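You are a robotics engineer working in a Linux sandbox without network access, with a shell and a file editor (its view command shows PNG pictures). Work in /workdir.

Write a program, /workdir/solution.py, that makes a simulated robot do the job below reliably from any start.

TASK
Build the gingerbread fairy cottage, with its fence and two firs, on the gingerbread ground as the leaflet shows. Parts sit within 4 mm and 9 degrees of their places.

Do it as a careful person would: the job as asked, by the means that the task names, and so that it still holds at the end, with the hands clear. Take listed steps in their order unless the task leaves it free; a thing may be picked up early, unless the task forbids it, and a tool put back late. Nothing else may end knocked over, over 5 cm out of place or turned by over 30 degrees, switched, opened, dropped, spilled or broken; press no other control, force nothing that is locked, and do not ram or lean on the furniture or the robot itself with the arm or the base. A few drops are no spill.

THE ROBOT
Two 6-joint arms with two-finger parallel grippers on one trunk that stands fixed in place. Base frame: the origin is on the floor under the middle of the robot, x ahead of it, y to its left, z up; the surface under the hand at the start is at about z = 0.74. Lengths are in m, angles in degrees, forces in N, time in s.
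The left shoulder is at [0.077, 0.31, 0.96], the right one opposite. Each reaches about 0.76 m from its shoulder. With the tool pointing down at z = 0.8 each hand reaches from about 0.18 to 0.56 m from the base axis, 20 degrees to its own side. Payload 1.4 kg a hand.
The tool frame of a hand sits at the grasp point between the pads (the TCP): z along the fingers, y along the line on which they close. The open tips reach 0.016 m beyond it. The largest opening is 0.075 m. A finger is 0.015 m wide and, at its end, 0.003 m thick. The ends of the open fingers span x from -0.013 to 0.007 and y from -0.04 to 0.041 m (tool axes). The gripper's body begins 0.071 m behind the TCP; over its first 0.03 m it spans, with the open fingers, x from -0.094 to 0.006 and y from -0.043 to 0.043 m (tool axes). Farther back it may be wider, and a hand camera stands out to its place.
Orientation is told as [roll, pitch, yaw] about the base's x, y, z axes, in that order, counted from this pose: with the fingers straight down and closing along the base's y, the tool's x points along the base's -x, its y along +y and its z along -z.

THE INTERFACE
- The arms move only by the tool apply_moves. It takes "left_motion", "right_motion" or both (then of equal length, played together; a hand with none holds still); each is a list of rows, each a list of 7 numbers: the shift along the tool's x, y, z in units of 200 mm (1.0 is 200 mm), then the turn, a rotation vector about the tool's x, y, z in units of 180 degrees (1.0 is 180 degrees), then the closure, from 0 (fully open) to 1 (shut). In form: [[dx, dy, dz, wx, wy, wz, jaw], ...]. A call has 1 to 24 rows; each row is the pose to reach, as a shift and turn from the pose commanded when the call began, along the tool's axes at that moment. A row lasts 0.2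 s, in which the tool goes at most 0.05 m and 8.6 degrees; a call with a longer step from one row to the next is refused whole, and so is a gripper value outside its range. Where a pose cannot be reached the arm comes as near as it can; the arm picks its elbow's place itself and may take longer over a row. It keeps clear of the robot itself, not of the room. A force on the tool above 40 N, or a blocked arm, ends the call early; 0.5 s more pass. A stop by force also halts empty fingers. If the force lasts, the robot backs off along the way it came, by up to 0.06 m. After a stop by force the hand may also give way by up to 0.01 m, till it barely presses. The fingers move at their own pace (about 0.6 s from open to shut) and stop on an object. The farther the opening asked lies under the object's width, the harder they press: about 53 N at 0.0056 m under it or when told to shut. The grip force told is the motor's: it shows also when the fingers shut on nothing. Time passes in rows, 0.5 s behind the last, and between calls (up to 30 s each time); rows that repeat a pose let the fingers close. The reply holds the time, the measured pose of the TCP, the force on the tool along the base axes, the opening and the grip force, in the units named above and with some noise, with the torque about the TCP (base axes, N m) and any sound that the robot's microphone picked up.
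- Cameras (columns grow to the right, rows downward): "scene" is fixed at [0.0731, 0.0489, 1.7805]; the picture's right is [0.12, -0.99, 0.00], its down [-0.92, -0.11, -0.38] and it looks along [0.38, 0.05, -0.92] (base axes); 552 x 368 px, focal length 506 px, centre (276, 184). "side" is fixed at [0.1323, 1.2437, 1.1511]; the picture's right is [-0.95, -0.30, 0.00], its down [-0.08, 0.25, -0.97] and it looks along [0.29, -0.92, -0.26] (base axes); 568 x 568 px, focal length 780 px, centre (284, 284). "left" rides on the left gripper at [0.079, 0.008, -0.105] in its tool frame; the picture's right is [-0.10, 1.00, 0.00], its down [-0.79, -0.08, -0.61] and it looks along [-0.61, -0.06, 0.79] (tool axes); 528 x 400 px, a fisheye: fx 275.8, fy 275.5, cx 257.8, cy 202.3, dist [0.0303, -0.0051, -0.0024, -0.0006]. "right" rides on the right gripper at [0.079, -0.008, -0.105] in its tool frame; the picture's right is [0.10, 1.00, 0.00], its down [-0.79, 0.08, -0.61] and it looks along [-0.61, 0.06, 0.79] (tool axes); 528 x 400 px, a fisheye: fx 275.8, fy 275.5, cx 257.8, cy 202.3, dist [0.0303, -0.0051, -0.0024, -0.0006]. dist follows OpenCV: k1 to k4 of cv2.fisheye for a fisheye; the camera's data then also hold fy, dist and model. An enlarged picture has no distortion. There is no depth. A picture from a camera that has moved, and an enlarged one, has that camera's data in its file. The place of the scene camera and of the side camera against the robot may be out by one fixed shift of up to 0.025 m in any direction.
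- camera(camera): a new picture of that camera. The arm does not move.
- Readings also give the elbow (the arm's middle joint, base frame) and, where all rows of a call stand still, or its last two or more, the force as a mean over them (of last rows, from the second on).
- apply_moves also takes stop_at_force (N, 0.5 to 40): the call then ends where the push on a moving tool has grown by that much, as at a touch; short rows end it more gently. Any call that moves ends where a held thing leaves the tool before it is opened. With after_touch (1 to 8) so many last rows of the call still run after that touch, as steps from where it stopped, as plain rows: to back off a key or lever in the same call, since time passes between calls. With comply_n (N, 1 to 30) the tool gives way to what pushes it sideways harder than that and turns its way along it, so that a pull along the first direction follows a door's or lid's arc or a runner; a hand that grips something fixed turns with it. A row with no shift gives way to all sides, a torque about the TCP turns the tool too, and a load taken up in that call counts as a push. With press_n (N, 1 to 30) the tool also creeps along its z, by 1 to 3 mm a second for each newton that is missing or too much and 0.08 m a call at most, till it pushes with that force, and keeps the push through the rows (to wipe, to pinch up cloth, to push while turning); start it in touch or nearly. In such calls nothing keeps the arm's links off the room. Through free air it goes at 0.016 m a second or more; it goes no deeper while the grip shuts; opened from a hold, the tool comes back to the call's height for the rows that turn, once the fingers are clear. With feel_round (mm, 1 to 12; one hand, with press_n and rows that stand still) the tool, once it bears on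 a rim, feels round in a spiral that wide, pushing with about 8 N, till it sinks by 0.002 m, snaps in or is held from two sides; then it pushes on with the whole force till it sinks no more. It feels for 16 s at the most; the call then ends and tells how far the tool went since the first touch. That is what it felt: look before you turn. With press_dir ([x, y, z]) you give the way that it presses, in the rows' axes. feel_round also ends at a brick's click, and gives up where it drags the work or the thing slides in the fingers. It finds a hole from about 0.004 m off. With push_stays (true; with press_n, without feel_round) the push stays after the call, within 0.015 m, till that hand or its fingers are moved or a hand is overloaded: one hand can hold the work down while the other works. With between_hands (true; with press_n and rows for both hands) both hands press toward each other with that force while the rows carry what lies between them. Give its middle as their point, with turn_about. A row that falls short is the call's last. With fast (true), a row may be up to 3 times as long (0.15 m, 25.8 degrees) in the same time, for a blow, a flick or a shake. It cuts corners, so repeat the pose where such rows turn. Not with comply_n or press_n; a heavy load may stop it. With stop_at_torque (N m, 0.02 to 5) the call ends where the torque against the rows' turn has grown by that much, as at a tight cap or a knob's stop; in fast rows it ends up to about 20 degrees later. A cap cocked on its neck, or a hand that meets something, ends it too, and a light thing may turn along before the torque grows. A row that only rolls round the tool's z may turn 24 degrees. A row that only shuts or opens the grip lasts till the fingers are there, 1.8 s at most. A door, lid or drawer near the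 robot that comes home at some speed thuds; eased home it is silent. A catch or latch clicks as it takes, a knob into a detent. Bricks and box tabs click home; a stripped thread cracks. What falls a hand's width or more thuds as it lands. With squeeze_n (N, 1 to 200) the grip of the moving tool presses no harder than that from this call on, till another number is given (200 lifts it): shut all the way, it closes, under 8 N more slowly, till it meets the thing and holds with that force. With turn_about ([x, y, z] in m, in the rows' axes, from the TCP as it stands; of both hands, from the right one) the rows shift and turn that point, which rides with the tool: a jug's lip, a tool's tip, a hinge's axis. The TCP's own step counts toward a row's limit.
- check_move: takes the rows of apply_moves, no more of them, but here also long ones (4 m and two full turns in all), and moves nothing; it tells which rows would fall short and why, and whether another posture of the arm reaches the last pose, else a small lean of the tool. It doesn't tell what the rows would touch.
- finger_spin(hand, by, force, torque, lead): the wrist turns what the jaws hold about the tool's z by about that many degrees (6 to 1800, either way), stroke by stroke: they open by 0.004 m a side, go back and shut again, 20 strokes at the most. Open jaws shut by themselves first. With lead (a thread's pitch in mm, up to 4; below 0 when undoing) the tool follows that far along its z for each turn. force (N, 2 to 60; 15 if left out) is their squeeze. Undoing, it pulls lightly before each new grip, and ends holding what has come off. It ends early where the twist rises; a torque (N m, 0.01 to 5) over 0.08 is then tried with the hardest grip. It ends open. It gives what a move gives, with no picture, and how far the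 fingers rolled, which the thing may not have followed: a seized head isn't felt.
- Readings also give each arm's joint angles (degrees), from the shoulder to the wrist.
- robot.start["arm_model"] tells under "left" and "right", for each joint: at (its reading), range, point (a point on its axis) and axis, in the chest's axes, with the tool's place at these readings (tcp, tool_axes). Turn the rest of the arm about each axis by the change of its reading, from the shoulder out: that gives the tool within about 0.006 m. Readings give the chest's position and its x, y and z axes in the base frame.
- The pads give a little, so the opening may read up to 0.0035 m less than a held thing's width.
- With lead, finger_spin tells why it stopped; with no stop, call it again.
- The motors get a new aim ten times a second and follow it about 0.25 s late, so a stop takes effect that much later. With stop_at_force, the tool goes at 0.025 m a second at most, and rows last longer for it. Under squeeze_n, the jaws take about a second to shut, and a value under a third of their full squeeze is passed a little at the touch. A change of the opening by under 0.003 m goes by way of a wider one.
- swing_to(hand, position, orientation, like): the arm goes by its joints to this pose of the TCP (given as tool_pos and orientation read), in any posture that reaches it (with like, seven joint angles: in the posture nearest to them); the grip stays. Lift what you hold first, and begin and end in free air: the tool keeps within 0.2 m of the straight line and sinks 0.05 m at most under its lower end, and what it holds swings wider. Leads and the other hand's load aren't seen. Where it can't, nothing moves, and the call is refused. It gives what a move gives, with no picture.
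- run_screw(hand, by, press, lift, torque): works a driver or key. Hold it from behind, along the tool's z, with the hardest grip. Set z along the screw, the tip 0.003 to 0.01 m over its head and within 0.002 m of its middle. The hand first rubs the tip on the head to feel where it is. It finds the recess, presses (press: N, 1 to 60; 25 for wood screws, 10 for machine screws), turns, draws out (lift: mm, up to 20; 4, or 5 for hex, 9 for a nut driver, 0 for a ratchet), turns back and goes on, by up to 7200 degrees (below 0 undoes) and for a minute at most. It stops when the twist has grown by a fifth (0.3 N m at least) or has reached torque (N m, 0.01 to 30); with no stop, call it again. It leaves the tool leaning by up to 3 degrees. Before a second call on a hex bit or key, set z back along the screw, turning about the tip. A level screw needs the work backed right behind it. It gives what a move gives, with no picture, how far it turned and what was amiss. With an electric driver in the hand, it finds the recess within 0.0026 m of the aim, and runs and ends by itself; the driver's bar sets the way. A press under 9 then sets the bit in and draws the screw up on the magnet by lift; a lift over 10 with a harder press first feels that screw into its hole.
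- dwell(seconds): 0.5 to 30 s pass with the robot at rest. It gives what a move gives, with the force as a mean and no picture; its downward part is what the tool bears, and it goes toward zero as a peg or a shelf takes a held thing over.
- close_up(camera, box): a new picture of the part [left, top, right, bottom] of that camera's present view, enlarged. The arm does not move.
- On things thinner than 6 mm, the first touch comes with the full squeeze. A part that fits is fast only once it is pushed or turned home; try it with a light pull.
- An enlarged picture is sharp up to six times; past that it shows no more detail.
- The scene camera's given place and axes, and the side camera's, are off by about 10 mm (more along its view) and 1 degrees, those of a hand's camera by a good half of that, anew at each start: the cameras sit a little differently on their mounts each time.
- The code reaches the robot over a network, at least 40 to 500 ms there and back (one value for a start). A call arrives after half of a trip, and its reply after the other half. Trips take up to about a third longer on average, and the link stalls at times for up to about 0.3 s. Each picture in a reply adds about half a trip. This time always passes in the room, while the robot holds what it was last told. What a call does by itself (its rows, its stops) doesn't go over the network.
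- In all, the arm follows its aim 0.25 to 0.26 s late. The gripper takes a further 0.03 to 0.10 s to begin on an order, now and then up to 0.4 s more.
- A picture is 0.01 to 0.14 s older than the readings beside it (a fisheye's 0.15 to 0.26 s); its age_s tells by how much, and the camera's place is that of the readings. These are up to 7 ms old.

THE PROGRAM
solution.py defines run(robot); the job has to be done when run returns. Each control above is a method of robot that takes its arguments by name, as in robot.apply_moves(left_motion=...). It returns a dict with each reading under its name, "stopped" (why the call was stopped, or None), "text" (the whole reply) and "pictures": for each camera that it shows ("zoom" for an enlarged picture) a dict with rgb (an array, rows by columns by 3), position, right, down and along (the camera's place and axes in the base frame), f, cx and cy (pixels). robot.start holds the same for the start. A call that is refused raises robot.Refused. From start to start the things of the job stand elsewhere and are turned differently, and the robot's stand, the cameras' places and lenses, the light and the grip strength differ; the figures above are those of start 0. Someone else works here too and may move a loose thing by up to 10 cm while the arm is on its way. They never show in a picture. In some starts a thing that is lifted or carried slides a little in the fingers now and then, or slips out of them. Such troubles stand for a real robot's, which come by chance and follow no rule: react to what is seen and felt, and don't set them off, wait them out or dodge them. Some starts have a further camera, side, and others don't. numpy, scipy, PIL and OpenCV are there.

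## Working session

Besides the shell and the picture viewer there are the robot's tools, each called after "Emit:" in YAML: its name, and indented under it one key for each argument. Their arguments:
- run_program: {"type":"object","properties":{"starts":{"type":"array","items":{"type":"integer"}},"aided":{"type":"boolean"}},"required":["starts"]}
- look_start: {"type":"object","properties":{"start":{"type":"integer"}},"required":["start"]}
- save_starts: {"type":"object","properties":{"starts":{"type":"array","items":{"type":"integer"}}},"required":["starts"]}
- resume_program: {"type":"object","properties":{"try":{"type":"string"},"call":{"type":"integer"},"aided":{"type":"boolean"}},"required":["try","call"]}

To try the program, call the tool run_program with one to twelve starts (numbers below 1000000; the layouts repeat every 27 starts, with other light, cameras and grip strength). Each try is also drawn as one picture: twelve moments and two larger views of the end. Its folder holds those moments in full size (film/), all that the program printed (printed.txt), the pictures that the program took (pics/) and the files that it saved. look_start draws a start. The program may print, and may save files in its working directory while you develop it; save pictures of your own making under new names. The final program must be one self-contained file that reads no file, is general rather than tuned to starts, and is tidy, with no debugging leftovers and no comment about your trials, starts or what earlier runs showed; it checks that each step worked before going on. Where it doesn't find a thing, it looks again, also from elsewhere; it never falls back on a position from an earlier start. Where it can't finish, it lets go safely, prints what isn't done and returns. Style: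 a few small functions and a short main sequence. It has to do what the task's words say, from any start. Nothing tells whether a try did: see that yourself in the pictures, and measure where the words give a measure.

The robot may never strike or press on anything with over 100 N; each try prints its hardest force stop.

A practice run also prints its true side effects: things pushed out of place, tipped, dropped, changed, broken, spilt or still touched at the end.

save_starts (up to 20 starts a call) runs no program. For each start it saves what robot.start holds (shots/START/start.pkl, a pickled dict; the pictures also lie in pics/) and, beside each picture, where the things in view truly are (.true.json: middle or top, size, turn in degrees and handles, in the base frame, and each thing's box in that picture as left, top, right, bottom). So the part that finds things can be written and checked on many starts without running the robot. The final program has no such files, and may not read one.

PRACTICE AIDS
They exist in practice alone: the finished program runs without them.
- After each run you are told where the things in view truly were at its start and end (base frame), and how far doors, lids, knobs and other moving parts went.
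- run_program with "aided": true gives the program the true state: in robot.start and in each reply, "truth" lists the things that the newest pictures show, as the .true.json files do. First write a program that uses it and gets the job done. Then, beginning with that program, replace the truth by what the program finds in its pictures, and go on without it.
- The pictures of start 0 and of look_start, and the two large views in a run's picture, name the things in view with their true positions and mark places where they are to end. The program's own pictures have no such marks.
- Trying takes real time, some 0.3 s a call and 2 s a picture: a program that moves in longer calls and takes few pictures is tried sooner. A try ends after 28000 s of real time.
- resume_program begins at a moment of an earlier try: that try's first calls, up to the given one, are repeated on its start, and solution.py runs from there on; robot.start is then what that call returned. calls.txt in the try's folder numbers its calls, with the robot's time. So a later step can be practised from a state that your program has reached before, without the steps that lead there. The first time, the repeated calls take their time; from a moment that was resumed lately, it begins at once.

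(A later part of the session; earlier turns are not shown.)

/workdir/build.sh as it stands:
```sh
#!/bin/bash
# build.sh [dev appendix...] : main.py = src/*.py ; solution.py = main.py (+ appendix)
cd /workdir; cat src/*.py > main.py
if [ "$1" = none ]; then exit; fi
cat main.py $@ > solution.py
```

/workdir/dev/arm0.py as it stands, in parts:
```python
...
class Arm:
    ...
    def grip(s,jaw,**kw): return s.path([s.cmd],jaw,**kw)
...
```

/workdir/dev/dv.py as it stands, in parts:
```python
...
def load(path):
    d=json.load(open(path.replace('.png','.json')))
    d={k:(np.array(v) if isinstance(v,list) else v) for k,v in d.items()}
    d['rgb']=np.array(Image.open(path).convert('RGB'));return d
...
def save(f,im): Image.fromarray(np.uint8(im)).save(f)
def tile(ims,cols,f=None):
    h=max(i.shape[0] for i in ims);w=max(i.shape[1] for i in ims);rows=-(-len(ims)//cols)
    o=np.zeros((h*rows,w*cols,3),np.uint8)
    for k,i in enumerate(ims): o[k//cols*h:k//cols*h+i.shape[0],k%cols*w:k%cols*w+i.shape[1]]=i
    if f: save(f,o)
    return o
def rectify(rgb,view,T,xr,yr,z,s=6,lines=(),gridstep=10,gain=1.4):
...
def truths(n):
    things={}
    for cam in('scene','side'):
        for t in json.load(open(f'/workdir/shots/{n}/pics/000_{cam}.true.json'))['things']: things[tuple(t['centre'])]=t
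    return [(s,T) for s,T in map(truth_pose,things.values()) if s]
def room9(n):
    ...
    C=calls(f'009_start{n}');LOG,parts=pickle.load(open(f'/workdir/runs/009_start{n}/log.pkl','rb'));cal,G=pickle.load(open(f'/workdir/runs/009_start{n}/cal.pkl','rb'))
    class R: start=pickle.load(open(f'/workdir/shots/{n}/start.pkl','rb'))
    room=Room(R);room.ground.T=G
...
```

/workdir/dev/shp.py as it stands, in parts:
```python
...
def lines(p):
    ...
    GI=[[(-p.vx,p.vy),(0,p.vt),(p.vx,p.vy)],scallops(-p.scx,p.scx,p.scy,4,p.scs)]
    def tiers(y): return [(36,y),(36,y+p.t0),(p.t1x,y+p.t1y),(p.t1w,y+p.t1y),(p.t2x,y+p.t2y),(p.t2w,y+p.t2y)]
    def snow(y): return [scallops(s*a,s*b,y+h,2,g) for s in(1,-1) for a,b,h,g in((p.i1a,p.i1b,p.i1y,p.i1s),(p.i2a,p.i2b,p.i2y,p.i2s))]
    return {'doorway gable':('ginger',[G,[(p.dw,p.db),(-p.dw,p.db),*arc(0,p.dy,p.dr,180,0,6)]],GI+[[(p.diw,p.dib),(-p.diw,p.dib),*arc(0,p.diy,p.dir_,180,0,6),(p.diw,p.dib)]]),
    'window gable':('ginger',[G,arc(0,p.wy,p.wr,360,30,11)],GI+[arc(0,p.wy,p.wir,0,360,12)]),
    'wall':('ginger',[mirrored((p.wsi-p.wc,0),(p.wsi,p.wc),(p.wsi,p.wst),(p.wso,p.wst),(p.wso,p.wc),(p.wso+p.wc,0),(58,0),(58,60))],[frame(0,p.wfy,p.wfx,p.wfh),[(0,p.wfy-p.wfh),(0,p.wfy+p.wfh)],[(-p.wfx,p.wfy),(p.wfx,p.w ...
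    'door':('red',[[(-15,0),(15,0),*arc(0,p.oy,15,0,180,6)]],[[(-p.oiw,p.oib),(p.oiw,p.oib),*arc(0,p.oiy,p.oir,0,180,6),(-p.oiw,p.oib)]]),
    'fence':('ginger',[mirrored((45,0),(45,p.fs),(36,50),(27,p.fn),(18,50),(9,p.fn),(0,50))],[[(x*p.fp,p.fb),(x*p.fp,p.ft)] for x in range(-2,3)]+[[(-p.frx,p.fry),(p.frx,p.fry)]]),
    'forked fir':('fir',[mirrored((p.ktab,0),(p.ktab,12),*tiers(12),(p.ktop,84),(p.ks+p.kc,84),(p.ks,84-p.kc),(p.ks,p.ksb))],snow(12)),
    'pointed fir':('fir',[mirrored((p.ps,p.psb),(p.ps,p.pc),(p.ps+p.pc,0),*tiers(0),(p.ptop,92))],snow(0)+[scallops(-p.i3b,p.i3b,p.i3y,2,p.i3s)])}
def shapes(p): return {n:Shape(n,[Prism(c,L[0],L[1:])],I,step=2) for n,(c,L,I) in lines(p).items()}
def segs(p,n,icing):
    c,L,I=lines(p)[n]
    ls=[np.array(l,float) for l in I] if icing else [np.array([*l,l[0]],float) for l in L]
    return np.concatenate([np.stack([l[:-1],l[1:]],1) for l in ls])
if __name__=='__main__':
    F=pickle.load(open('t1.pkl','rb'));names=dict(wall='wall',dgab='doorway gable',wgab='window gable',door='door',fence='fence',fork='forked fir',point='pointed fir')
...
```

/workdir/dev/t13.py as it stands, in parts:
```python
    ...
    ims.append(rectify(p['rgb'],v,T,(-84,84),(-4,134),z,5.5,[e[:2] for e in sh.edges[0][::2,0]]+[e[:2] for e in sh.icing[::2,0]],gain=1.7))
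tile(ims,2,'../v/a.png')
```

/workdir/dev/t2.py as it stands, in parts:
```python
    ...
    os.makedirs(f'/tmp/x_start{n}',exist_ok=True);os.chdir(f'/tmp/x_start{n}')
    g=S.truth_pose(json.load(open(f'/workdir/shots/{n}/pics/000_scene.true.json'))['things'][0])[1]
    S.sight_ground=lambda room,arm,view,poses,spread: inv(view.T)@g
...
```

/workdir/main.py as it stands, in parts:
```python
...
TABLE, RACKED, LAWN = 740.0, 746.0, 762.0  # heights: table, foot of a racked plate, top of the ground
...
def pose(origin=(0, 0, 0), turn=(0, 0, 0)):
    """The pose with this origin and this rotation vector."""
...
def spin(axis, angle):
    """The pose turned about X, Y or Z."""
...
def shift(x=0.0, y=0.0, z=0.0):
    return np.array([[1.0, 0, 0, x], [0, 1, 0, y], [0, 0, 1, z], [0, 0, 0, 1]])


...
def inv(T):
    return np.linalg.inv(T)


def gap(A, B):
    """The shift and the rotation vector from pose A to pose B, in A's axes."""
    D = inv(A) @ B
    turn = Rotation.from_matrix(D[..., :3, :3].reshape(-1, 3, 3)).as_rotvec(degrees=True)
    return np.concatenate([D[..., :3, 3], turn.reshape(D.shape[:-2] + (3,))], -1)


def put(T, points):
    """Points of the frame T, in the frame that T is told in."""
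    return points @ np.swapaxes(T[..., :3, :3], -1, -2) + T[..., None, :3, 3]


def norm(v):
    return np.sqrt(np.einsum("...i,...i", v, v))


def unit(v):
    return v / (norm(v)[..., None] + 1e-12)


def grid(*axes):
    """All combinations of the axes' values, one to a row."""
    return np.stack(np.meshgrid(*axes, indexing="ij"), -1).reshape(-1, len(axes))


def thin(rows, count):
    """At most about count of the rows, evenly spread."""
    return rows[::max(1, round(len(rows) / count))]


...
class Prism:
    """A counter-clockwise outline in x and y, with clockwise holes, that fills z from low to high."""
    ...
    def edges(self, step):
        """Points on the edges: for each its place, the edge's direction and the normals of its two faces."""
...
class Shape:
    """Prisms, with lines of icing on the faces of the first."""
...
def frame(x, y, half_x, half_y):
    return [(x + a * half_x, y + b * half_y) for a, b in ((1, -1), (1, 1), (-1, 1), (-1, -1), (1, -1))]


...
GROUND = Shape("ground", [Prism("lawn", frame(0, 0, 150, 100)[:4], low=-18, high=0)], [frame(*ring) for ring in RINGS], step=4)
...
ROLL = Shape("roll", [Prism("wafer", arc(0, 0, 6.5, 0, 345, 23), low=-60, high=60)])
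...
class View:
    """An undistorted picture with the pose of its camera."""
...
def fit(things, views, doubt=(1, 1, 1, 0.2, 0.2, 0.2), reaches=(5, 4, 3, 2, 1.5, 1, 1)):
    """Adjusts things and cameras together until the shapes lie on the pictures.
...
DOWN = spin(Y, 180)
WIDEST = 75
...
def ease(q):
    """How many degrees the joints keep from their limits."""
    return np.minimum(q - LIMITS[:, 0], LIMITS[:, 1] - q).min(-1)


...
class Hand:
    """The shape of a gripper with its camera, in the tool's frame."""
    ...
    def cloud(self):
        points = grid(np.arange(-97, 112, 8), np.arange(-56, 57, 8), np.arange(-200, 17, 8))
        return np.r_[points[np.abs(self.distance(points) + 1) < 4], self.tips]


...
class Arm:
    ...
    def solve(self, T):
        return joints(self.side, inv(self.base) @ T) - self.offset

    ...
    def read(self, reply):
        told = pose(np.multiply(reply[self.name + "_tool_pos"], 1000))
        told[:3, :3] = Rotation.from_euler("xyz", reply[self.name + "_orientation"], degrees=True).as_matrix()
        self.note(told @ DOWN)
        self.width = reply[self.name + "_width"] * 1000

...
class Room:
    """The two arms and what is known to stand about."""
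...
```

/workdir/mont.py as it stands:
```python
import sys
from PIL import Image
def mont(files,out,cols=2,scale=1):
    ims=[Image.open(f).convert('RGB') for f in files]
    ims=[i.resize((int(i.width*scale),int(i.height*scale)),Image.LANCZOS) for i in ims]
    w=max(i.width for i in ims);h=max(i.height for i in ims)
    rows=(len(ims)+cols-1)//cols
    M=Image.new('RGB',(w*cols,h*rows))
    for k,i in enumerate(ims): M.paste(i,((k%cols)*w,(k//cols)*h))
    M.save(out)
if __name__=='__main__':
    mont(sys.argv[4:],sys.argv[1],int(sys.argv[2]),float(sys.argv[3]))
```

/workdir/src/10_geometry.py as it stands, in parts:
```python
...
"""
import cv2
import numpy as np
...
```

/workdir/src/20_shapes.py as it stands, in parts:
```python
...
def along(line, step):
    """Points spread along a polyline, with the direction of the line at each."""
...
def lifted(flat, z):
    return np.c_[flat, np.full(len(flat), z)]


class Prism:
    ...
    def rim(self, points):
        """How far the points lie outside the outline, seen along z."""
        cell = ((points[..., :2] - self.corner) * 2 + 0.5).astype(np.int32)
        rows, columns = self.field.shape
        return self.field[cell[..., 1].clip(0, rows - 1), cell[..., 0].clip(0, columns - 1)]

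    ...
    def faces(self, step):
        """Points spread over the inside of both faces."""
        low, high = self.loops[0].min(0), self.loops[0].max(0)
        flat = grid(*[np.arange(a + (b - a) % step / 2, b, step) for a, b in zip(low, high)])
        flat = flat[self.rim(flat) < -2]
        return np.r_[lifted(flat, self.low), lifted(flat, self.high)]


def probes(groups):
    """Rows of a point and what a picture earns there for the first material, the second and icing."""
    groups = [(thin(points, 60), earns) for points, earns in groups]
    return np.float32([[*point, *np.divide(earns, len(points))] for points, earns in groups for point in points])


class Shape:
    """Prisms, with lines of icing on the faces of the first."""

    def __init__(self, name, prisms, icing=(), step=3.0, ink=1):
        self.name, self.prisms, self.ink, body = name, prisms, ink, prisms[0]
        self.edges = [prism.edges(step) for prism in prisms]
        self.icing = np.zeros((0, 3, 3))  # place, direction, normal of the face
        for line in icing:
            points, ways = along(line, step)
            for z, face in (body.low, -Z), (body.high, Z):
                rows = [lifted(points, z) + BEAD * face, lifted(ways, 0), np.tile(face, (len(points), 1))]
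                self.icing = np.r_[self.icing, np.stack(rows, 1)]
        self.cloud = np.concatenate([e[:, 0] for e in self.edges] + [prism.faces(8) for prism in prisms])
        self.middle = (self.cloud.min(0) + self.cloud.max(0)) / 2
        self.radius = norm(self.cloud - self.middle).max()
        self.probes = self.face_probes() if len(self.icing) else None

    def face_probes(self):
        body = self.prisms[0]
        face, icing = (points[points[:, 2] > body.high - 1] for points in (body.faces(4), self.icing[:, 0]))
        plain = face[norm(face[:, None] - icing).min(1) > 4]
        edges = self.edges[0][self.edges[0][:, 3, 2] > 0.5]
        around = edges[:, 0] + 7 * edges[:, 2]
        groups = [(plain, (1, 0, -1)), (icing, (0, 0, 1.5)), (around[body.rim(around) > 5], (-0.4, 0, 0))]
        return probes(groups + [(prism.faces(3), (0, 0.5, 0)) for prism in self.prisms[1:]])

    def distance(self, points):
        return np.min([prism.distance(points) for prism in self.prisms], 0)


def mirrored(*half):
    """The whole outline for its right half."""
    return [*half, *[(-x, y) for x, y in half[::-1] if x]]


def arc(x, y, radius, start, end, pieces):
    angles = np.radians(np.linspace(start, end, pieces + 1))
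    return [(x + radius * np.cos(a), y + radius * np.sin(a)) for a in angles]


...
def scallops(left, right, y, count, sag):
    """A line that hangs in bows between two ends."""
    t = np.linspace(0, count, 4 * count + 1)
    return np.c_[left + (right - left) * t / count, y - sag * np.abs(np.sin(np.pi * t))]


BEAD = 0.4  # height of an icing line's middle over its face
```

View /workdir/v/a.png

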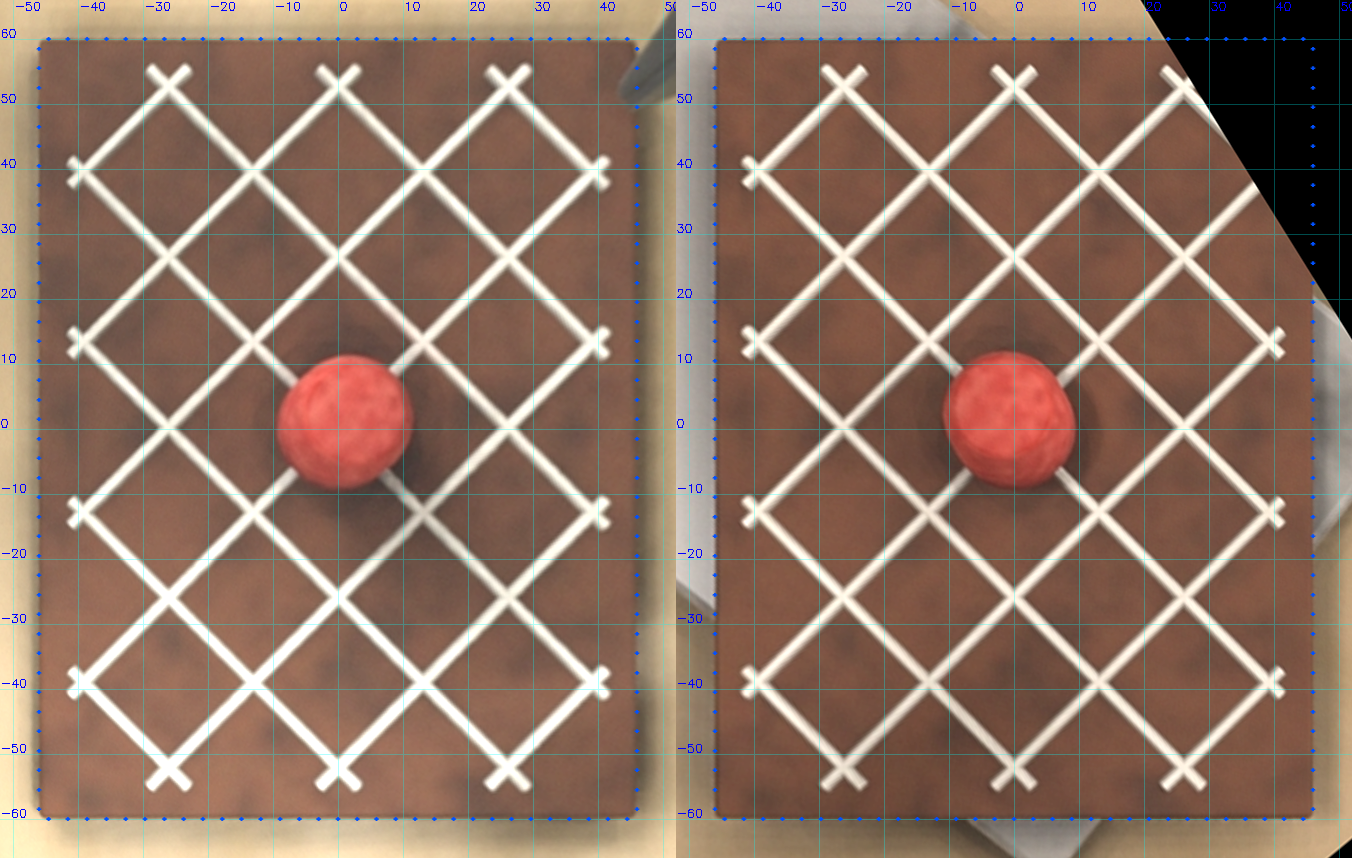

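```bash
cd /workdir/dev && cat > t14.py <<'E'
from dv import *
ims=[]
def lattice():
    out=[]
    for s in(1,-1):
        for c in range(-78,79,26):
            a,b=max(-41,c-55),min(41,c+55);out.append([(a,s*(a-c)),(b,s*(b-c))])
    return out
for n,k in((1,10),(6,11)):
    room,V,parts=room9(n);tr=truths(n)[1:];shape,T0=tr[k]
    vs=[(p,View(p,T,blockers=b)) for tag,p,T,b,a in V if tag==k]
    sh=Shape("roof",[Prism("cocoa",frame(0,0,46,60)[:4])],lattice())
    (T,),(q,)=fit([(sh,pose((3,4,0))@T0,(8,8,8,5,5,5))],[v for p,v in vs],reaches=(14,12,10,8,6,4,3,2,1.5,1,1));print(q,T[:3,3],T0[:3,3],gap(T0,T))
    p,v=min(vs,key=lambda e:unit(e[1].T[:3,3]-T[:3,3])[2]);e=put(inv(T),v.T[:3,3][None])[0];print(np.degrees(np.arcsin(unit(e)[2])))
    ims.append(rectify(p['rgb'],v,T@spin(Z,np.degrees(np.arctan2(e[1],e[0]))+90)@spin(X,90),(-16,16),(-8,32),0,10,gain=1.5))
    vs=[(p,View(p,T,blockers=b)) for tag,p,T,b,a in V if tag==12];T0=tr[12][1]
    (T,),(q,)=fit([(ROLL,pose((3,4,0))@T0,(8,8,8,10,10,.1))],[v for p,v in vs],reaches=(14,12,10,8,6,4,3,2,1.5,1,1));print(q,T[:3,3],T0[:3,3],gap(T0,T))
    p,v=max(vs,key=lambda e:unit(e[1].T[:3,3]-T[:3,3])[2]);e=put(inv(T),v.T[:3,3][None])[0]
    roll=rectify(p['rgb'],v,T@spin(Z,np.degrees(np.arctan2(e[1],e[0])))@spin(Y,90),(-66,66),(-10,10),0,9.6,gain=1.5)
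    ims.append(roll)
G=[]
room,V,parts=room9(1)
for tag,p,T,b,a in V:
    if tag=='cal':
        v=View(p,T,blockers=b);(T,),(q,)=fit([(GROUND,room.ground.T,(8,8,8,2,2,2))],[v],doubt=[1e-3]*6);G.append((unit(v.T[:3,3]-T[:3,3])[2]*v.f/norm(v.T[:3,3]-T[:3,3]),q,p,v,T))
G.sort(key=lambda e:-e[0]);print([round(g[1],2) for g in G])
_,q,p,v,T=G[0];print(put(inv(T),v.T[:3,3][None]))
g=rectify(p['rgb'],v,T,(-165,165),(-115,115),0,3.84,[e[:2] for e in GROUND.edges[0][:,0]]+[e[:2] for e in GROUND.icing[:,0]],gain=1.3,gridstep=0)
W=1267;fit_=lambda i:np.pad(i,((0,0),(0,max(0,W-i.shape[1])),(0,0)))[:,:W]
save('../v/a.png',np.vstack([fit_(np.hstack([ims[0],ims[2]])),fit_(ims[1]),fit_(ims[3])]));save('../v/b.png',g)
E
python3 t14.py
```

```text
0.726123595505618 [322.52 555.73 752.73] [322. 551. 751.] [ 4.52 -1.5   1.73  0.29 -0.66 -0.05]
31.853043810379432
0.7801204819277109 [ 365.39 -279.17  756.59] [ 366. -278.  754.] [-0.06  2.59  1.32 -0.22  0.2  -0.  ]
0.8409570724841661 [269.21 291.64 752.84] [270. 287. 751.] [-0.62  4.66  1.84  0.29  0.68 -0.27]
60.17153093578083
0.8524096385542169 [ 366.19 -172.53  745.95] [ 364. -176.  747.] [-2.66 -1.05  3.13  0.   -0.01  0.  ]
[np.float64(0.79), np.float64(0.9), np.float64(0.87), np.float64(0.88), np.float64(0.82), np.float64(0.77), np.float64(0.86), np.float64(0.78), np.float64(0.81), np.float64(0.62), np.float64(0.65), np.float64(0.87)]
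[[ 103.72 -152.41  344.72]]
```

View /workdir/v/a.png

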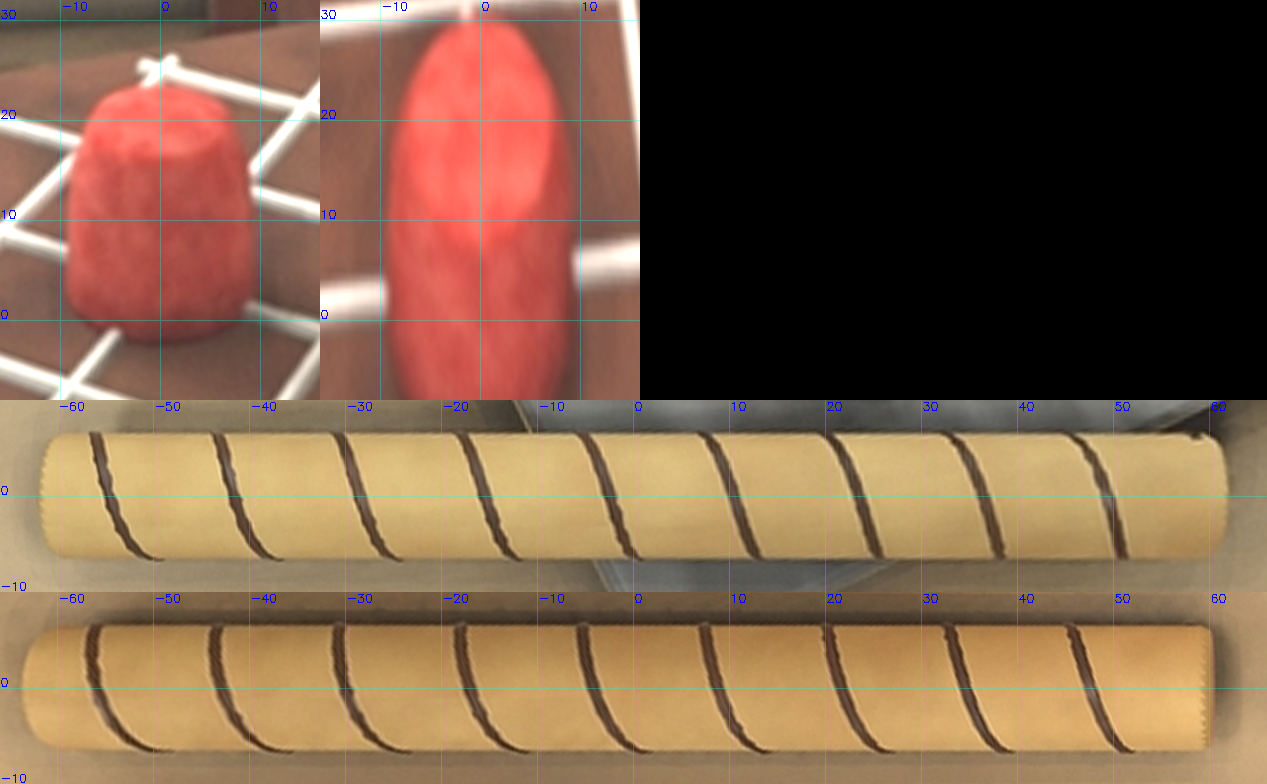

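View /workdir/v/b.png

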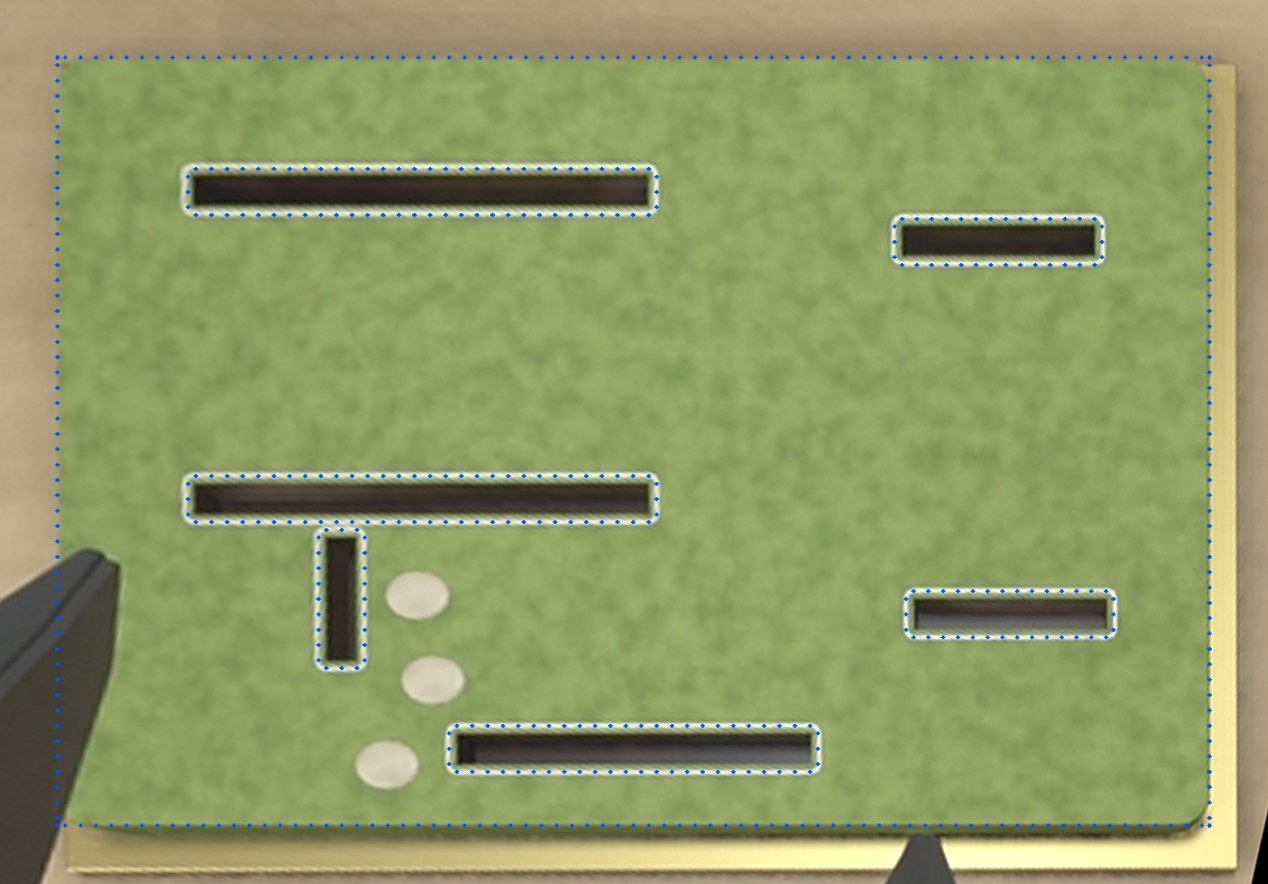

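```bash
cd /workdir
python3 - <<'E'
s=open('src/20_shapes.py').read()
i=s.index('def probes(');j=s.index('def mirrored')
s=s[:i]+'''def probes(groups):
    """Rows of a point and what a picture earns there for the first material, the second and icing."""
    groups = [(thin(points, 60), earns) for points, earns in groups]
    return np.float32([[*point, *np.divide(earns, len(points))] for points, earns in groups for point in points])


class Shape:
    """Prisms, with lines of icing on the faces of the first.

    spans are where fingers that come from a face can hold it: x, y, the direction they close in, and the width.
    """

    def __init__(self, name, prisms, icing=(), spans=(), step=2.5, faces=(-1, 1)):
        self.name, self.prisms, self.spans, body = name, prisms, spans, prisms[0]
        self.edges = [prism.edges(step) for prism in prisms]
        self.icing = np.zeros((0, 3, 3))  # place, direction, normal of the face
        for line in icing:
            points, ways = along(line, step)
            for face in faces:
                rows = [lifted(points, face * (body.high + BEAD)), lifted(ways, 0), np.tile(face * Z, (len(points), 1))]
                self.icing = np.r_[self.icing, np.stack(rows, 1)]
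        self.cloud = np.concatenate([e[::2, 0] for e in self.edges] + [prism.faces(8) for prism in prisms])
        self.middle = (self.cloud.min(0) + self.cloud.max(0)).round() / 2
        self.radius = norm(self.cloud - self.middle).max()
        self.ink, self.probes = (1, self.face_probes()) if icing else (-1, self.rod_probes())

    def face_probes(self):
        body = self.prisms[0]
        face, icing = (points[points[:, 2] > body.high - 1] for points in (body.faces(4), self.icing[:, 0]))
        plain = face[norm(face[:, None] - icing).min(1) > 4]
        edges = self.edges[0][self.edges[0][:, 3, 2] > 0.5]
        around = edges[:, 0] + 7 * edges[:, 2]
        groups = [(plain, (1, 0, -1)), (icing, (0, 0, 1.5)), (around[body.rim(around) > 5], (-0.4, 0, 0))]
        return probes(groups + [(prism.faces(3), (0, 0.5, 0)) for prism in self.prisms[1:]])

    def rod_probes(self):
        end = self.prisms[0].high
        length = np.linspace(2 - end, end - 2, 25)
        return probes([(grid((-3, 3), (0,), length), (1, 0, 5)), (grid((-12, 12), (0,), length), (-1, 0, -2)),
                       (grid((0,), (0,), (-end - 9, -end - 5, end + 5, end + 9)), (-0.3, 0, 0))])

    def distance(self, points):
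        return np.min([prism.distance(points) for prism in self.prisms], 0)


'''+s[j:]
s+='''def tiers(y):
    return [(x, y + up) for x, up in ((36, 0), (36, 3), (19.1, 30.6), (28.2, 30.6), (12.2, 56.8), (19.3, 56.8))]


def snow(y):
    return [scallops(8 * side, end * side, y + up, 2, 5) for side in (1, -1) for end, up in ((26, 17.8), (21, 41))]


def lattice():
    ends = [(c, max(-41, c - 55), min(41, c + 55)) for c in range(-78, 79, 26)]
    return [[(a, slope * (a - c)), (b, slope * (b - c))] for c, a, b in ends for slope in (1, -1)]


'''
s=s.replace('''    return np.c_[left + (right - left) * t / count, y - sag * np.abs(np.sin(np.pi * t))]


''','''    return np.c_[left + (right - left) * t / count, y - sag * np.abs(np.sin(np.pi * t))]


''')
open('src/20_shapes.py','w').write(s)
open('src/25_parts.py','w').write('''BEAD = 0.5  # height of an icing line's middle over its face
GABLE = mirrored((58, 0), (58, 29.5), (72, 47.6), (78, 64.4), (72.8, 69.5), (66.4, 63.1), (46.9, 82.6), (46.9, 40.6),
                 (37.6, 40.6), (37.6, 84), (35, 94.5), (0, 129.6))
GABLE_ICING = [[(-32.5, 90), (0, 122.5), (32.5, 90)], scallops(-30, 30, 84, 4, 5)]
DOORWAY_GABLE = Shape("doorway gable", [Prism("ginger", GABLE, [[(15.2, 14.3), (-15.2, 14.3), *arc(0, 46.6, 15.2, 180, 0, 6)]])],
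                      GABLE_ICING + [[(18, 11.7), (-18, 11.7), *arc(0, 47, 18, 180, 0, 6), (18, 11.7)]],
                      spans=[(0, 7, 90, 14), (36.5, 23, 0, 43), (-36.5, 23, 0, 43)])
WINDOW_GABLE = Shape("window gable", [Prism("ginger", GABLE, [arc(0, 52, 12.7, 360, 30, 11)])],
                     GABLE_ICING + [arc(0, 52, 15, 0, 360, 12)], spans=[(0, 21, 90, 42)])
WALL = Shape("wall", [Prism("ginger", mirrored((34, 0), (35.7, 1.7), (35.7, 30.8), (44.7, 30.8), (44.7, 1.7), (46.4, 0), (58, 0), (58, 60)))],
             [frame(0, 33.2, 14, 12.2), [(0, 21), (0, 45.4)], [(-14, 33.2), (14, 33.2)], scallops(-32, 32, 56.7, 4, 5.2)],
             spans=[(x, 30, 90, 60) for x in (-20, 0, 20)])
DOOR = Shape("door", [Prism("red", [(-15, 0), (15, 0), *arc(0, 42.6, 15, 0, 180, 6)])],
             [[(-10.2, 16.5), (10.2, 16.5), *arc(0, 42.9, 10.2, 0, 180, 6), (-10.2, 16.5)]],
             spans=[(0, 14, 0, 30), (0, 34, 0, 30)], step=1.5)
FENCE = Shape("fence", [Prism("ginger", mirrored((45, 0), (45, 39), (36, 50), (27, 39), (18, 50), (9, 39), (0, 50)))],
              [[(x, 15), (x, 41)] for x in range(-36, 37, 18)] + [[(-42, 31.7), (42, 31.7)]],
              spans=[(x, 25, 90, 50) for x in (-18, 0, 18)])
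FORK = Shape("forked fir half", [Prism("fir", mirrored((24, 0), (24, 12), *tiers(12), (10.7, 84), (6.6, 84), (4.6, 82), (4.6, 47.4)))],
             snow(12), spans=[(0, 43, 0, 56), (0, 4, 0, 48)])
POINT = Shape("pointed fir half", [Prism("fir", mirrored((4.6, 37.2), (4.6, 2), (6.6, 0), *tiers(0), (0, 92)))],
              snow(0) + [scallops(-11, 11, 68.8, 2, 5.2)], spans=[(0, 31, 0, 56), (0, 57, 0, 38)])
ROOF = Shape("roof", [Prism("cocoa", frame(0, 0, 46, 60)[:4]), Prism("red", arc(0, 0, 8.8, 0, 345, 23), low=3.5, high=18)],
             lattice(), step=4, faces=(1,))
ROLL = Shape("ridge roll", [Prism("wafer", arc(0, 0, 6.5, 0, 345, 23), low=-60, high=60)])
RINGS = [(-55, 65, 61, 6), (-55, -15, 61, 6), (-76, -41, 6, 18), (0, -80, 48, 6), (95, 52, 27, 6), (98, -45, 27, 6)]
GROUND = Shape("ground", [Prism("lawn", [corner for k, (x, y) in enumerate(frame(0, 0, 140, 90)[:4])
                                         for corner in arc(x, y, 10, 90 * k - 90, 90 * k, 2)], low=-18, high=0)],
               [frame(*ring) for ring in RINGS], step=4, faces=(1,))

# The leaflet: each part, its place on the ground, and how far above that place it first meets something.
UPRIGHT, CROSSWISE = spin(X, 90), spin(Z, 90) @ spin(X, 90)
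LEAFLET = [
    [(DOORWAY_GABLE, shift(-55, -15, -12) @ UPRIGHT, 12), (WINDOW_GABLE, shift(-55, 65, -12) @ UPRIGHT, 12)],
    [(WALL, shift(x, 25, 0) @ CROSSWISE, 52) for x in (-97.2, -12.8)],
    [(FENCE, shift(0, -80, -12) @ UPRIGHT, 12), (DOOR, shift(-76, -41, -12) @ CROSSWISE, 12)],
    [(ROOF, shift(-55 + 36 * side, 25, 86.8) @ spin(Y, 45 * side), 0) for side in (-1, 1)],
    [(ROLL, shift(-55, 25, 125) @ UPRIGHT, 0)],
    [(FORK, shift(x, y, -12) @ UPRIGHT, 12) for x, y, _, _ in RINGS[4:]],
    [(POINT, shift(x, y, 0) @ CROSSWISE, 35) for x, y, _, _ in RINGS[4:]]]


''')
E
./build.sh none; cd dev; python3 - <<'E'
import json,collections
S=collections.defaultdict(list)
import glob
for n in range(14):
    seen={}
    for f in glob.glob(f'../shots/{n}/pics/*.true.json'):
        for t in json.load(open(f))['things']: seen[t['name'],tuple(t.get('centre',()))]=t
    for t in seen.values():
        if any(k in t['name'] for k in('leaflet','brownie','rack','board')) and 'ear' not in t['name']: S[t['name']].append((n,[int(c*1000) for c in t.get('centre',())],t.get('size'),t.get('yaw')))
for k,v in S.items():
    if len(v)>2 and 'box' not in k or 'leaflet' in k: print(k,v[0][2],[(a,*b[:2],int(d or 0)) for a,b,c,d in v], max(b[2] for a,b,c,d in v if b))
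print([k for k in S if 'box' in k])
E
```

```text
marble roof board [0.28, 0.1, 0.008] [(0, 329, 371, -88), (1, 348, 456, -86), (3, 352, 483, -91), (4, 388, 370, -90), (5, 345, 435, -89), (6, 268, 362, -88), (8, 284, 331, -91), (9, 241, 284, -89), (10, 344, 348, -95), (12, 335, 431, -93), (13, 339, 419, -84)] 744
moss brownie [0.05, 0.085, 0.02] [(0, 388, -430, -90), (1, 388, -430, -90), (2, 438, -380, -90), (3, 388, -380, -90), (4, 438, -480, -90), (5, 388, -430, -90), (6, 338, -480, -90), (7, 388, -430, -90), (8, 338, -480, -90), (10, 388, -530, -90), (12, 388, -430, -90), (13, 388, -430, -90)] 758
[]
```

```bash
cd /workdir && python3 mont.py v/a.png 4 0.75 shots/{1,2,3,4,5,6,7,8,9,10,11,12}/pics/000_scene.png
```

```text
(no output)
```

View /workdir/v/a.png

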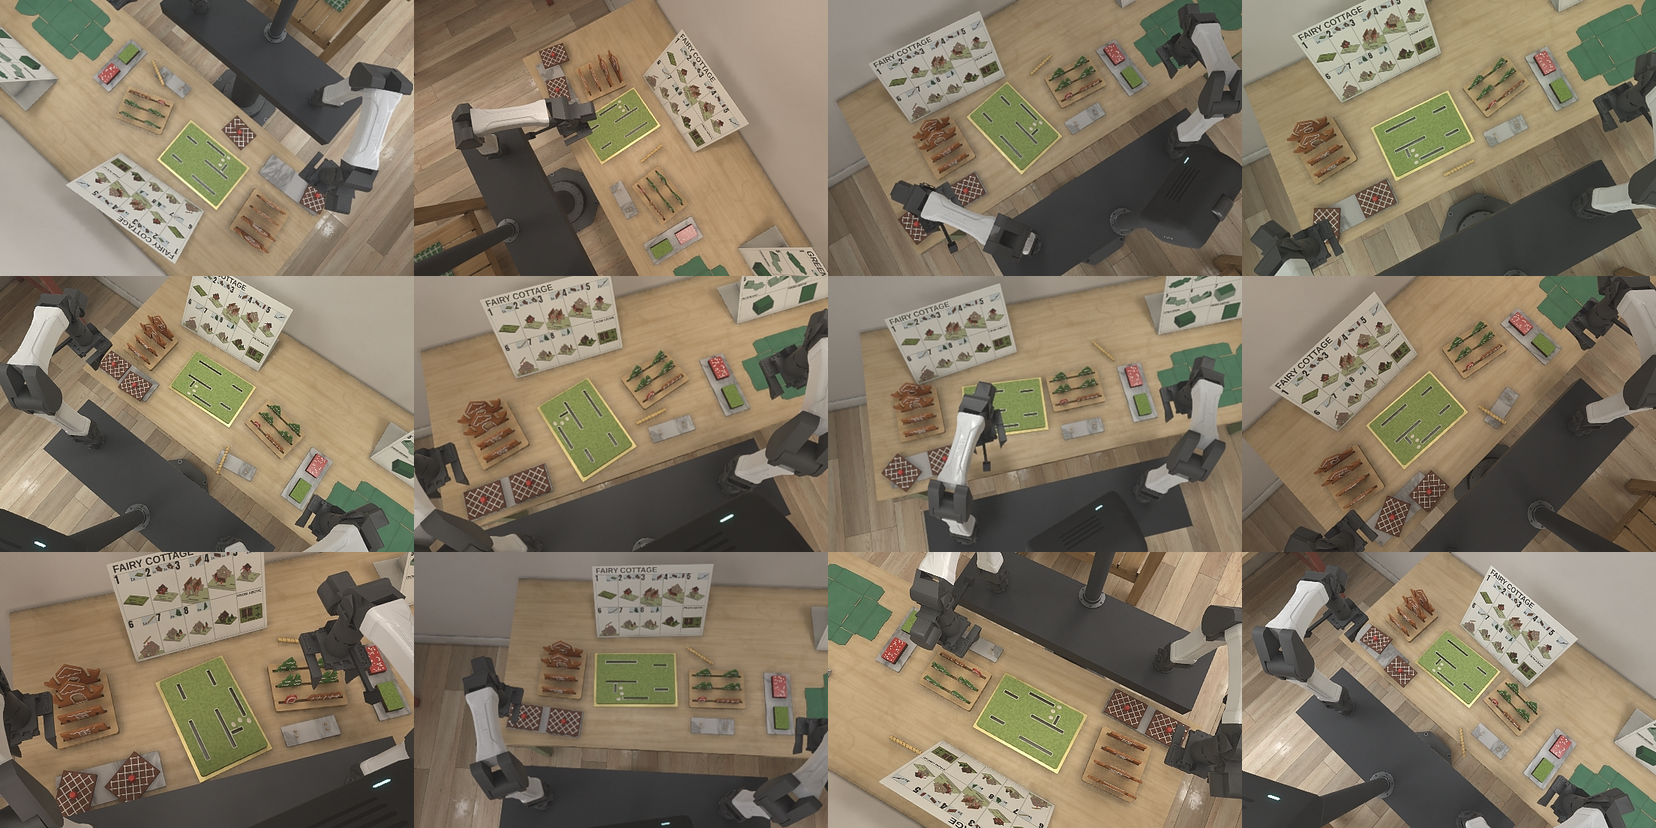

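```bash
cd /workdir && cat > src/70_grips.py <<'E'
# ---------------------------------------------------------------- choosing grips

class Grip:
    """A pose of the tool on a shape, with the width held there and how awkward it is."""

    def __init__(self, T, width, cost):
        self.T, self.width, self.cost = T, width, cost
        self.opening = min(width + 18, WIDEST)


def face_grips(shape):
    """Fingers on both faces of a plate."""
    x, y, angle, flip = grid(np.arange(-70, 71, 7), np.arange(3, 130, 6), np.arange(-120, 121, 15), (0, 180)).T
    poses = pose(np.c_[x, y, 0 * x]) @ spin(Z, angle) @ spin(X, 90) @ spin(Z, flip) @ shift(z=-8)
    body = shape.prisms[0]
    cover = (body.rim(put(poses, grid((-6, -3, 0, 3, 6), (0,), (1, 5, 9, 13)))) < -0.5).mean(1)
    depth = (body.rim(put(poses, grid((0,), (0,), np.arange(-70, 16, 2)))) < 0).sum(1) * 2
    cost = (angle / 45) ** 2 + np.abs(x) / 20 + 4 * (1 - cover) + np.abs(depth - 24) / 20
    fine = np.nonzero((cover > 0.6) & (depth < 50))[0]
    fine = fine[Hand(16).distance(put(inv(poses[fine]), thin(shape.cloud, 120))).min(1) > 2]
    return [Grip(poses[k], 7, cost[k]) for k in fine]


def crosswise_grips(centre, width, depth, leans, cost=0.0):
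    """Fingers that close along y of the centre, come down its z and reach depth beyond it."""
    return [Grip(centre @ spin(Z, flip) @ spin(Y, lean) @ DOWN @ shift(z=depth - 16 - 7 * abs(np.tan(np.radians(lean)))),
                 width, cost + (lean / 35) ** 2) for lean in leans for flip in (0, 180)]


@functools.cache
def grips(shape):
    """All ways to hold a shape, the best first."""
    if shape is ROOF:
        found = [grip for heading in range(0, 180, 15) for grip in
                 crosswise_grips(shift(z=11) @ spin(Z, heading), 18, 5, (-25, -12, 0, 12, 25), abs(np.sin(np.radians(heading))))]
    elif shape is ROLL:
        found = [grip for along in (-40, -20, 0, 20, 40) for round_about in (-20, 0, 20) for grip in crosswise_grips(
            shift(z=along) @ spin(Z, round_about) @ spin(X, -90) @ spin(Z, 90), 13, 4.5, range(-30, 31, 15),
            abs(along) / 25 + abs(round_about) / 20)]
    else:
        found = face_grips(shape) + [grip for x, y, heading, width in shape.spans for side in (0, 180) for grip in crosswise_grips(
            shift(x, y) @ spin(X, side) @ spin(Z, heading + 90), width, 2.5, range(-30, 31, 15), 3)]
    return sorted(found, key=lambda grip: grip.cost)


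E
sed -i 's/^import cv2$/import functools\n\nimport cv2/' src/10_geometry.py; ./build.sh none; cd dev; cat > t15.py <<'E'
from dv import *
def arms(n):
    class R: start=pickle.load(open(f'/workdir/shots/{n}/start.pkl','rb'))
    return Room(R)
def twins(shape,T):
    return [T,T@spin(Z if shape is ROOF else Y,180)]
def feasible(arm,shape,T,rise,m=2):
    gs=grips(shape);G=np.array([g.T for g in gs]);P=T@G
    poses=np.stack([P,shift(z=rise)@P,P@shift(z=-35)],1)
    ok=ease(arm.solve(poses)).min(1)>m
    low=put(P,Hand.corners)[...,2].min(1)>775
    tips=put(P,grid((-7,7),(0,),(16,)))[...,2].min(1)>(763 if shape not in(ROOF,ROLL) else 740)
    face=np.array([g.width==7 or shape in(ROOF,ROLL) for g in gs])
    return ok&low&tips&face,np.array([g.cost for g in gs])
if __name__=='__main__':
  t=time.time();print({s.name:len(grips(s)) for step in LEAFLET for s,_,_ in step},time.time()-t)
  for n in range(14):
    room=arms(n);tr=truths(n);G=[T for s,T in tr if s is GROUND][0]
    out=f'{n:2d} ({G[0,3]:.0f},{G[1,3]:.0f},{np.degrees(np.arctan2(G[1,0],G[0,0])):.0f}) '
    used=[]
    for shape,place,entry in sum(LEAFLET,[]):
        c=[T for s,T in tr if s is shape and not any(T is u for u in used)]
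        if not c: out+=' ?';continue
        used.append(c[0]);best=99;pk='';pl=''
        for arm in room.arms:
            a,cost=feasible(arm,shape,c[0],30)
            b=np.any([feasible(arm,shape,T,entry+20)[0] for T in twins(shape,G@place)],0)
            if a.any(): pk+=arm.name[0]
            if b.any(): pl+=arm.name[0]
            if (a&b).any(): best=min(best,cost[a&b].min())
        out+=f' {shape.name[:3]}:'+(f'{best:.1f}' if best<99 else f'[{pk}>{pl}]')
    print(out)
E
python3 t15.py
```

```text
{'doorway gable': 3414, 'window gable': 3389, 'wall': 2420, 'fence': 2023, 'door': 908, 'roof': 120, 'ridge roll': 150, 'forked fir half': 1814, 'pointed fir half': 1802} 1.5948481559753418
 0 (470,77,-9)  doo:0.5 win:1.9 wal:0.1 wal:0.1 fen:0.2 doo:0.2 roo:0.0 roo:[l>] rid:0.0 for:4.0 for:1.6 poi:2.2 poi:1.1
 1 (528,126,-88)  doo:[>lr] win:[>] wal:0.2 wal:0.3 fen:0.5 doo:1.0 roo:0.0 roo:0.5 rid:2.5 for:4.0 for:1.1 poi:2.2 poi:0.7
 2 (537,172,-176)  doo:[>l] win:[>lr] wal:[l>] wal:0.2 fen:[r>l] doo:[lr>] roo:[l>] roo:0.0 rid:[lr>l] for:1.1 for:[r>lr] poi:[>lr] poi:[>lr]
 3 (470,125,11)  doo:[>lr] win:[>lr] wal:0.1 wal:0.1 fen:0.5 doo:0.2 roo:0.0 roo:[l>] rid:1.2 for:2.0 for:1.6 poi:[r>l] poi:[r>l]
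 4 (522,49,-90)  doo:[>lr] win:[>lr] wal:0.2 wal:[>lr] fen:0.2 doo:1.0 roo:0.0 roo:[l>r] rid:0.7 for:1.2 for:0.1 poi:[>lr] poi:[>lr]
 5 (526,104,-87)  doo:0.5 win:[>l] wal:0.2 wal:0.4 fen:0.5 doo:[r>l] roo:0.0 roo:[l>r] rid:0.7 for:[r>l] for:0.7 poi:1.1 poi:0.4
 6 (402,57,-165)  doo:0.1 win:4.4 wal:0.2 wal:0.1 fen:0.5 doo:0.4 roo:[l>] roo:0.0 rid:0.7 for:0.1 for:0.1 poi:0.1 poi:0.1
 7 (495,99,-95)  doo:[>lr] win:[>lr] wal:0.2 wal:0.2 fen:0.5 doo:1.0 roo:0.0 roo:[l>r] rid:[r>l] for:1.1 for:0.7 poi:0.4 poi:0.1
 8 (476,65,-93)  doo:0.1 win:0.5 wal:0.2 wal:0.2 fen:0.2 doo:1.0 roo:0.0 roo:0.8 rid:0.2 for:0.7 for:0.1 poi:0.4 poi:0.1
 9 (359,-22,11)  doo:0.1 win:1.2 wal:0.1 wal:0.1 fen:0.0 doo:0.1 roo:0.0 roo:1.0 rid:0.0 for:0.7 for:0.7 poi:0.1 poi:0.1
10 (518,13,-88)  doo:2.3 win:[>lr] wal:0.2 wal:0.4 fen:0.2 doo:0.4 roo:0.0 roo:[l>r] rid:[r>lr] for:1.1 for:0.1 poi:0.4 poi:0.1
11 (402,6,-91)  doo:0.1 win:0.1 wal:0.1 wal:0.2 fen:0.0 doo:0.2 roo:0.0 roo:[l>r] rid:1.2 for:0.1 for:0.1 poi:0.1 poi:0.1
12 (498,110,-90)  doo:1.7 win:[>lr] wal:0.2 wal:0.2 fen:0.5 doo:1.0 roo:0.0 roo:[l>r] rid:0.2 for:1.1 for:0.7 poi:0.9 poi:0.1
13 (514,94,-90)  doo:[>lr] win:[>l] wal:0.2 wal:0.2 fen:0.5 doo:1.0 roo:0.0 roo:[l>r] rid:0.2 for:1.1 for:0.7 poi:1.3 poi:0.4
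```

```bash
cd /workdir/dev; cat > t16.py <<'E'
from t15 import *
def upright(T):
    yaw=np.degrees(np.arctan2(T[1,0],T[0,0]));return pose((T[0,3],T[1,3],RACKED))@spin(Z,yaw)@spin(X,90)
for n in range(14):
    room=arms(n);tr=truths(n);out=f'{n:2d}'
    th=json.load(open(f'/workdir/shots/{n}/pics/000_scene.true.json'))['things']
    for shape in (DOORWAY_GABLE,WINDOW_GABLE,FORK,POINT):
        need=[]
        for s,T in tr:
            if s is not shape: continue
            c=put(T,shape.middle[None])[0];arm=room.arms[int(c[1]<50)];T=upright(T);u=unit(np.r_[(60,300*arm.side)-c[:2],0])
            if T[:3,2]@u<0: T=T@spin(Y,180)
            r=[]
            for lean in(0,4.5):
                r.append(next(d for d in range(0,300,5) if feasible(arm,shape,pose(d*u)@T@spin(X,lean),16,1)[0].any()))
            rot=min([abs(a) for a in range(-60,61,5) if feasible(arm,shape,T@spin(Y,a)@spin(X,4.5),16,1)[0].any()],default=99)
            need.append((*r,rot))
        out+=f' {shape.name[:4]} {max(need)}'
    walls=[T for s,T in tr if s is WALL];front=min(put(T@shift(z=z),grid((-90,90),(0,),(0,)))[:,0].min() for T in walls for z in(-30,30))
    roofs=[put(T,ROOF.cloud)[:,0].max().round() for s,T in tr if s is ROOF]
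    print(out,'rack front',front.round(),'roofs',*roofs,'board',[t['centre'][0]*1000+50 for t in th if 'roof board' in t['name']])
E
python3 t16.py
```

```text
 0 door (0, 0, 0) wind (0, 0, 0) fork (0, 0, 0) poin (0, 0, 0) rack front 405.0 roofs 374.0 379.0 board [379.0]
 1 door (10, 0, 0) wind (60, 35, 15) fork (0, 0, 0) poin (0, 0, 0) rack front 431.0 roofs 389.0 382.0 board [398.0]
 2 door (10, 0, 0) wind (60, 35, 10) fork (0, 0, 0) poin (30, 5, 10) rack front 463.0 roofs 503.0 434.0 board []
 3 door (0, 0, 0) wind (40, 15, 5) fork (0, 0, 0) poin (0, 0, 0) rack front 433.0 roofs 407.0 397.0 board [402.0]
 4 door (85, 60, 20) wind (135, 110, 30) fork (0, 0, 0) poin (35, 10, 10) rack front 516.0 roofs 454.0 434.0 board [438.0]
 5 door (0, 0, 0) wind (5, 0, 0) fork (0, 0, 0) poin (0, 0, 0) rack front 411.0 roofs 391.0 377.0 board [395.0]
 6 door (0, 0, 0) wind (0, 0, 0) fork (0, 0, 0) poin (0, 0, 0) rack front 351.0 roofs 314.0 318.0 board [318.0]
 7 door (0, 0, 0) wind (40, 15, 5) fork (0, 0, 0) poin (0, 0, 0) rack front 430.0 roofs 402.0 394.0 board []
 8 door (0, 0, 0) wind (0, 0, 0) fork (0, 0, 0) poin (0, 0, 0) rack front 367.0 roofs 349.0 305.0 board [334.0]
 9 door (0, 0, 0) wind (0, 0, 0) fork (0, 0, 0) poin (0, 0, 0) rack front 347.0 roofs 299.0 304.0 board [291.0]
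10 door (0, 0, 0) wind (25, 0, 0) fork (0, 0, 0) poin (0, 0, 0) rack front 416.0 roofs 401.0 388.0 board [394.0]
11 door (0, 0, 0) wind (0, 0, 0) fork (0, 0, 0) poin (0, 0, 0) rack front 285.0 roofs 266.0 263.0 board []
12 door (0, 0, 0) wind (25, 5, 5) fork (0, 0, 0) poin (0, 0, 0) rack front 432.0 roofs 405.0 364.0 board [385.0]
13 door (0, 0, 0) wind (45, 20, 5) fork (0, 0, 0) poin (0, 0, 0) rack front 428.0 roofs 385.0 398.0 board [389.0]
```

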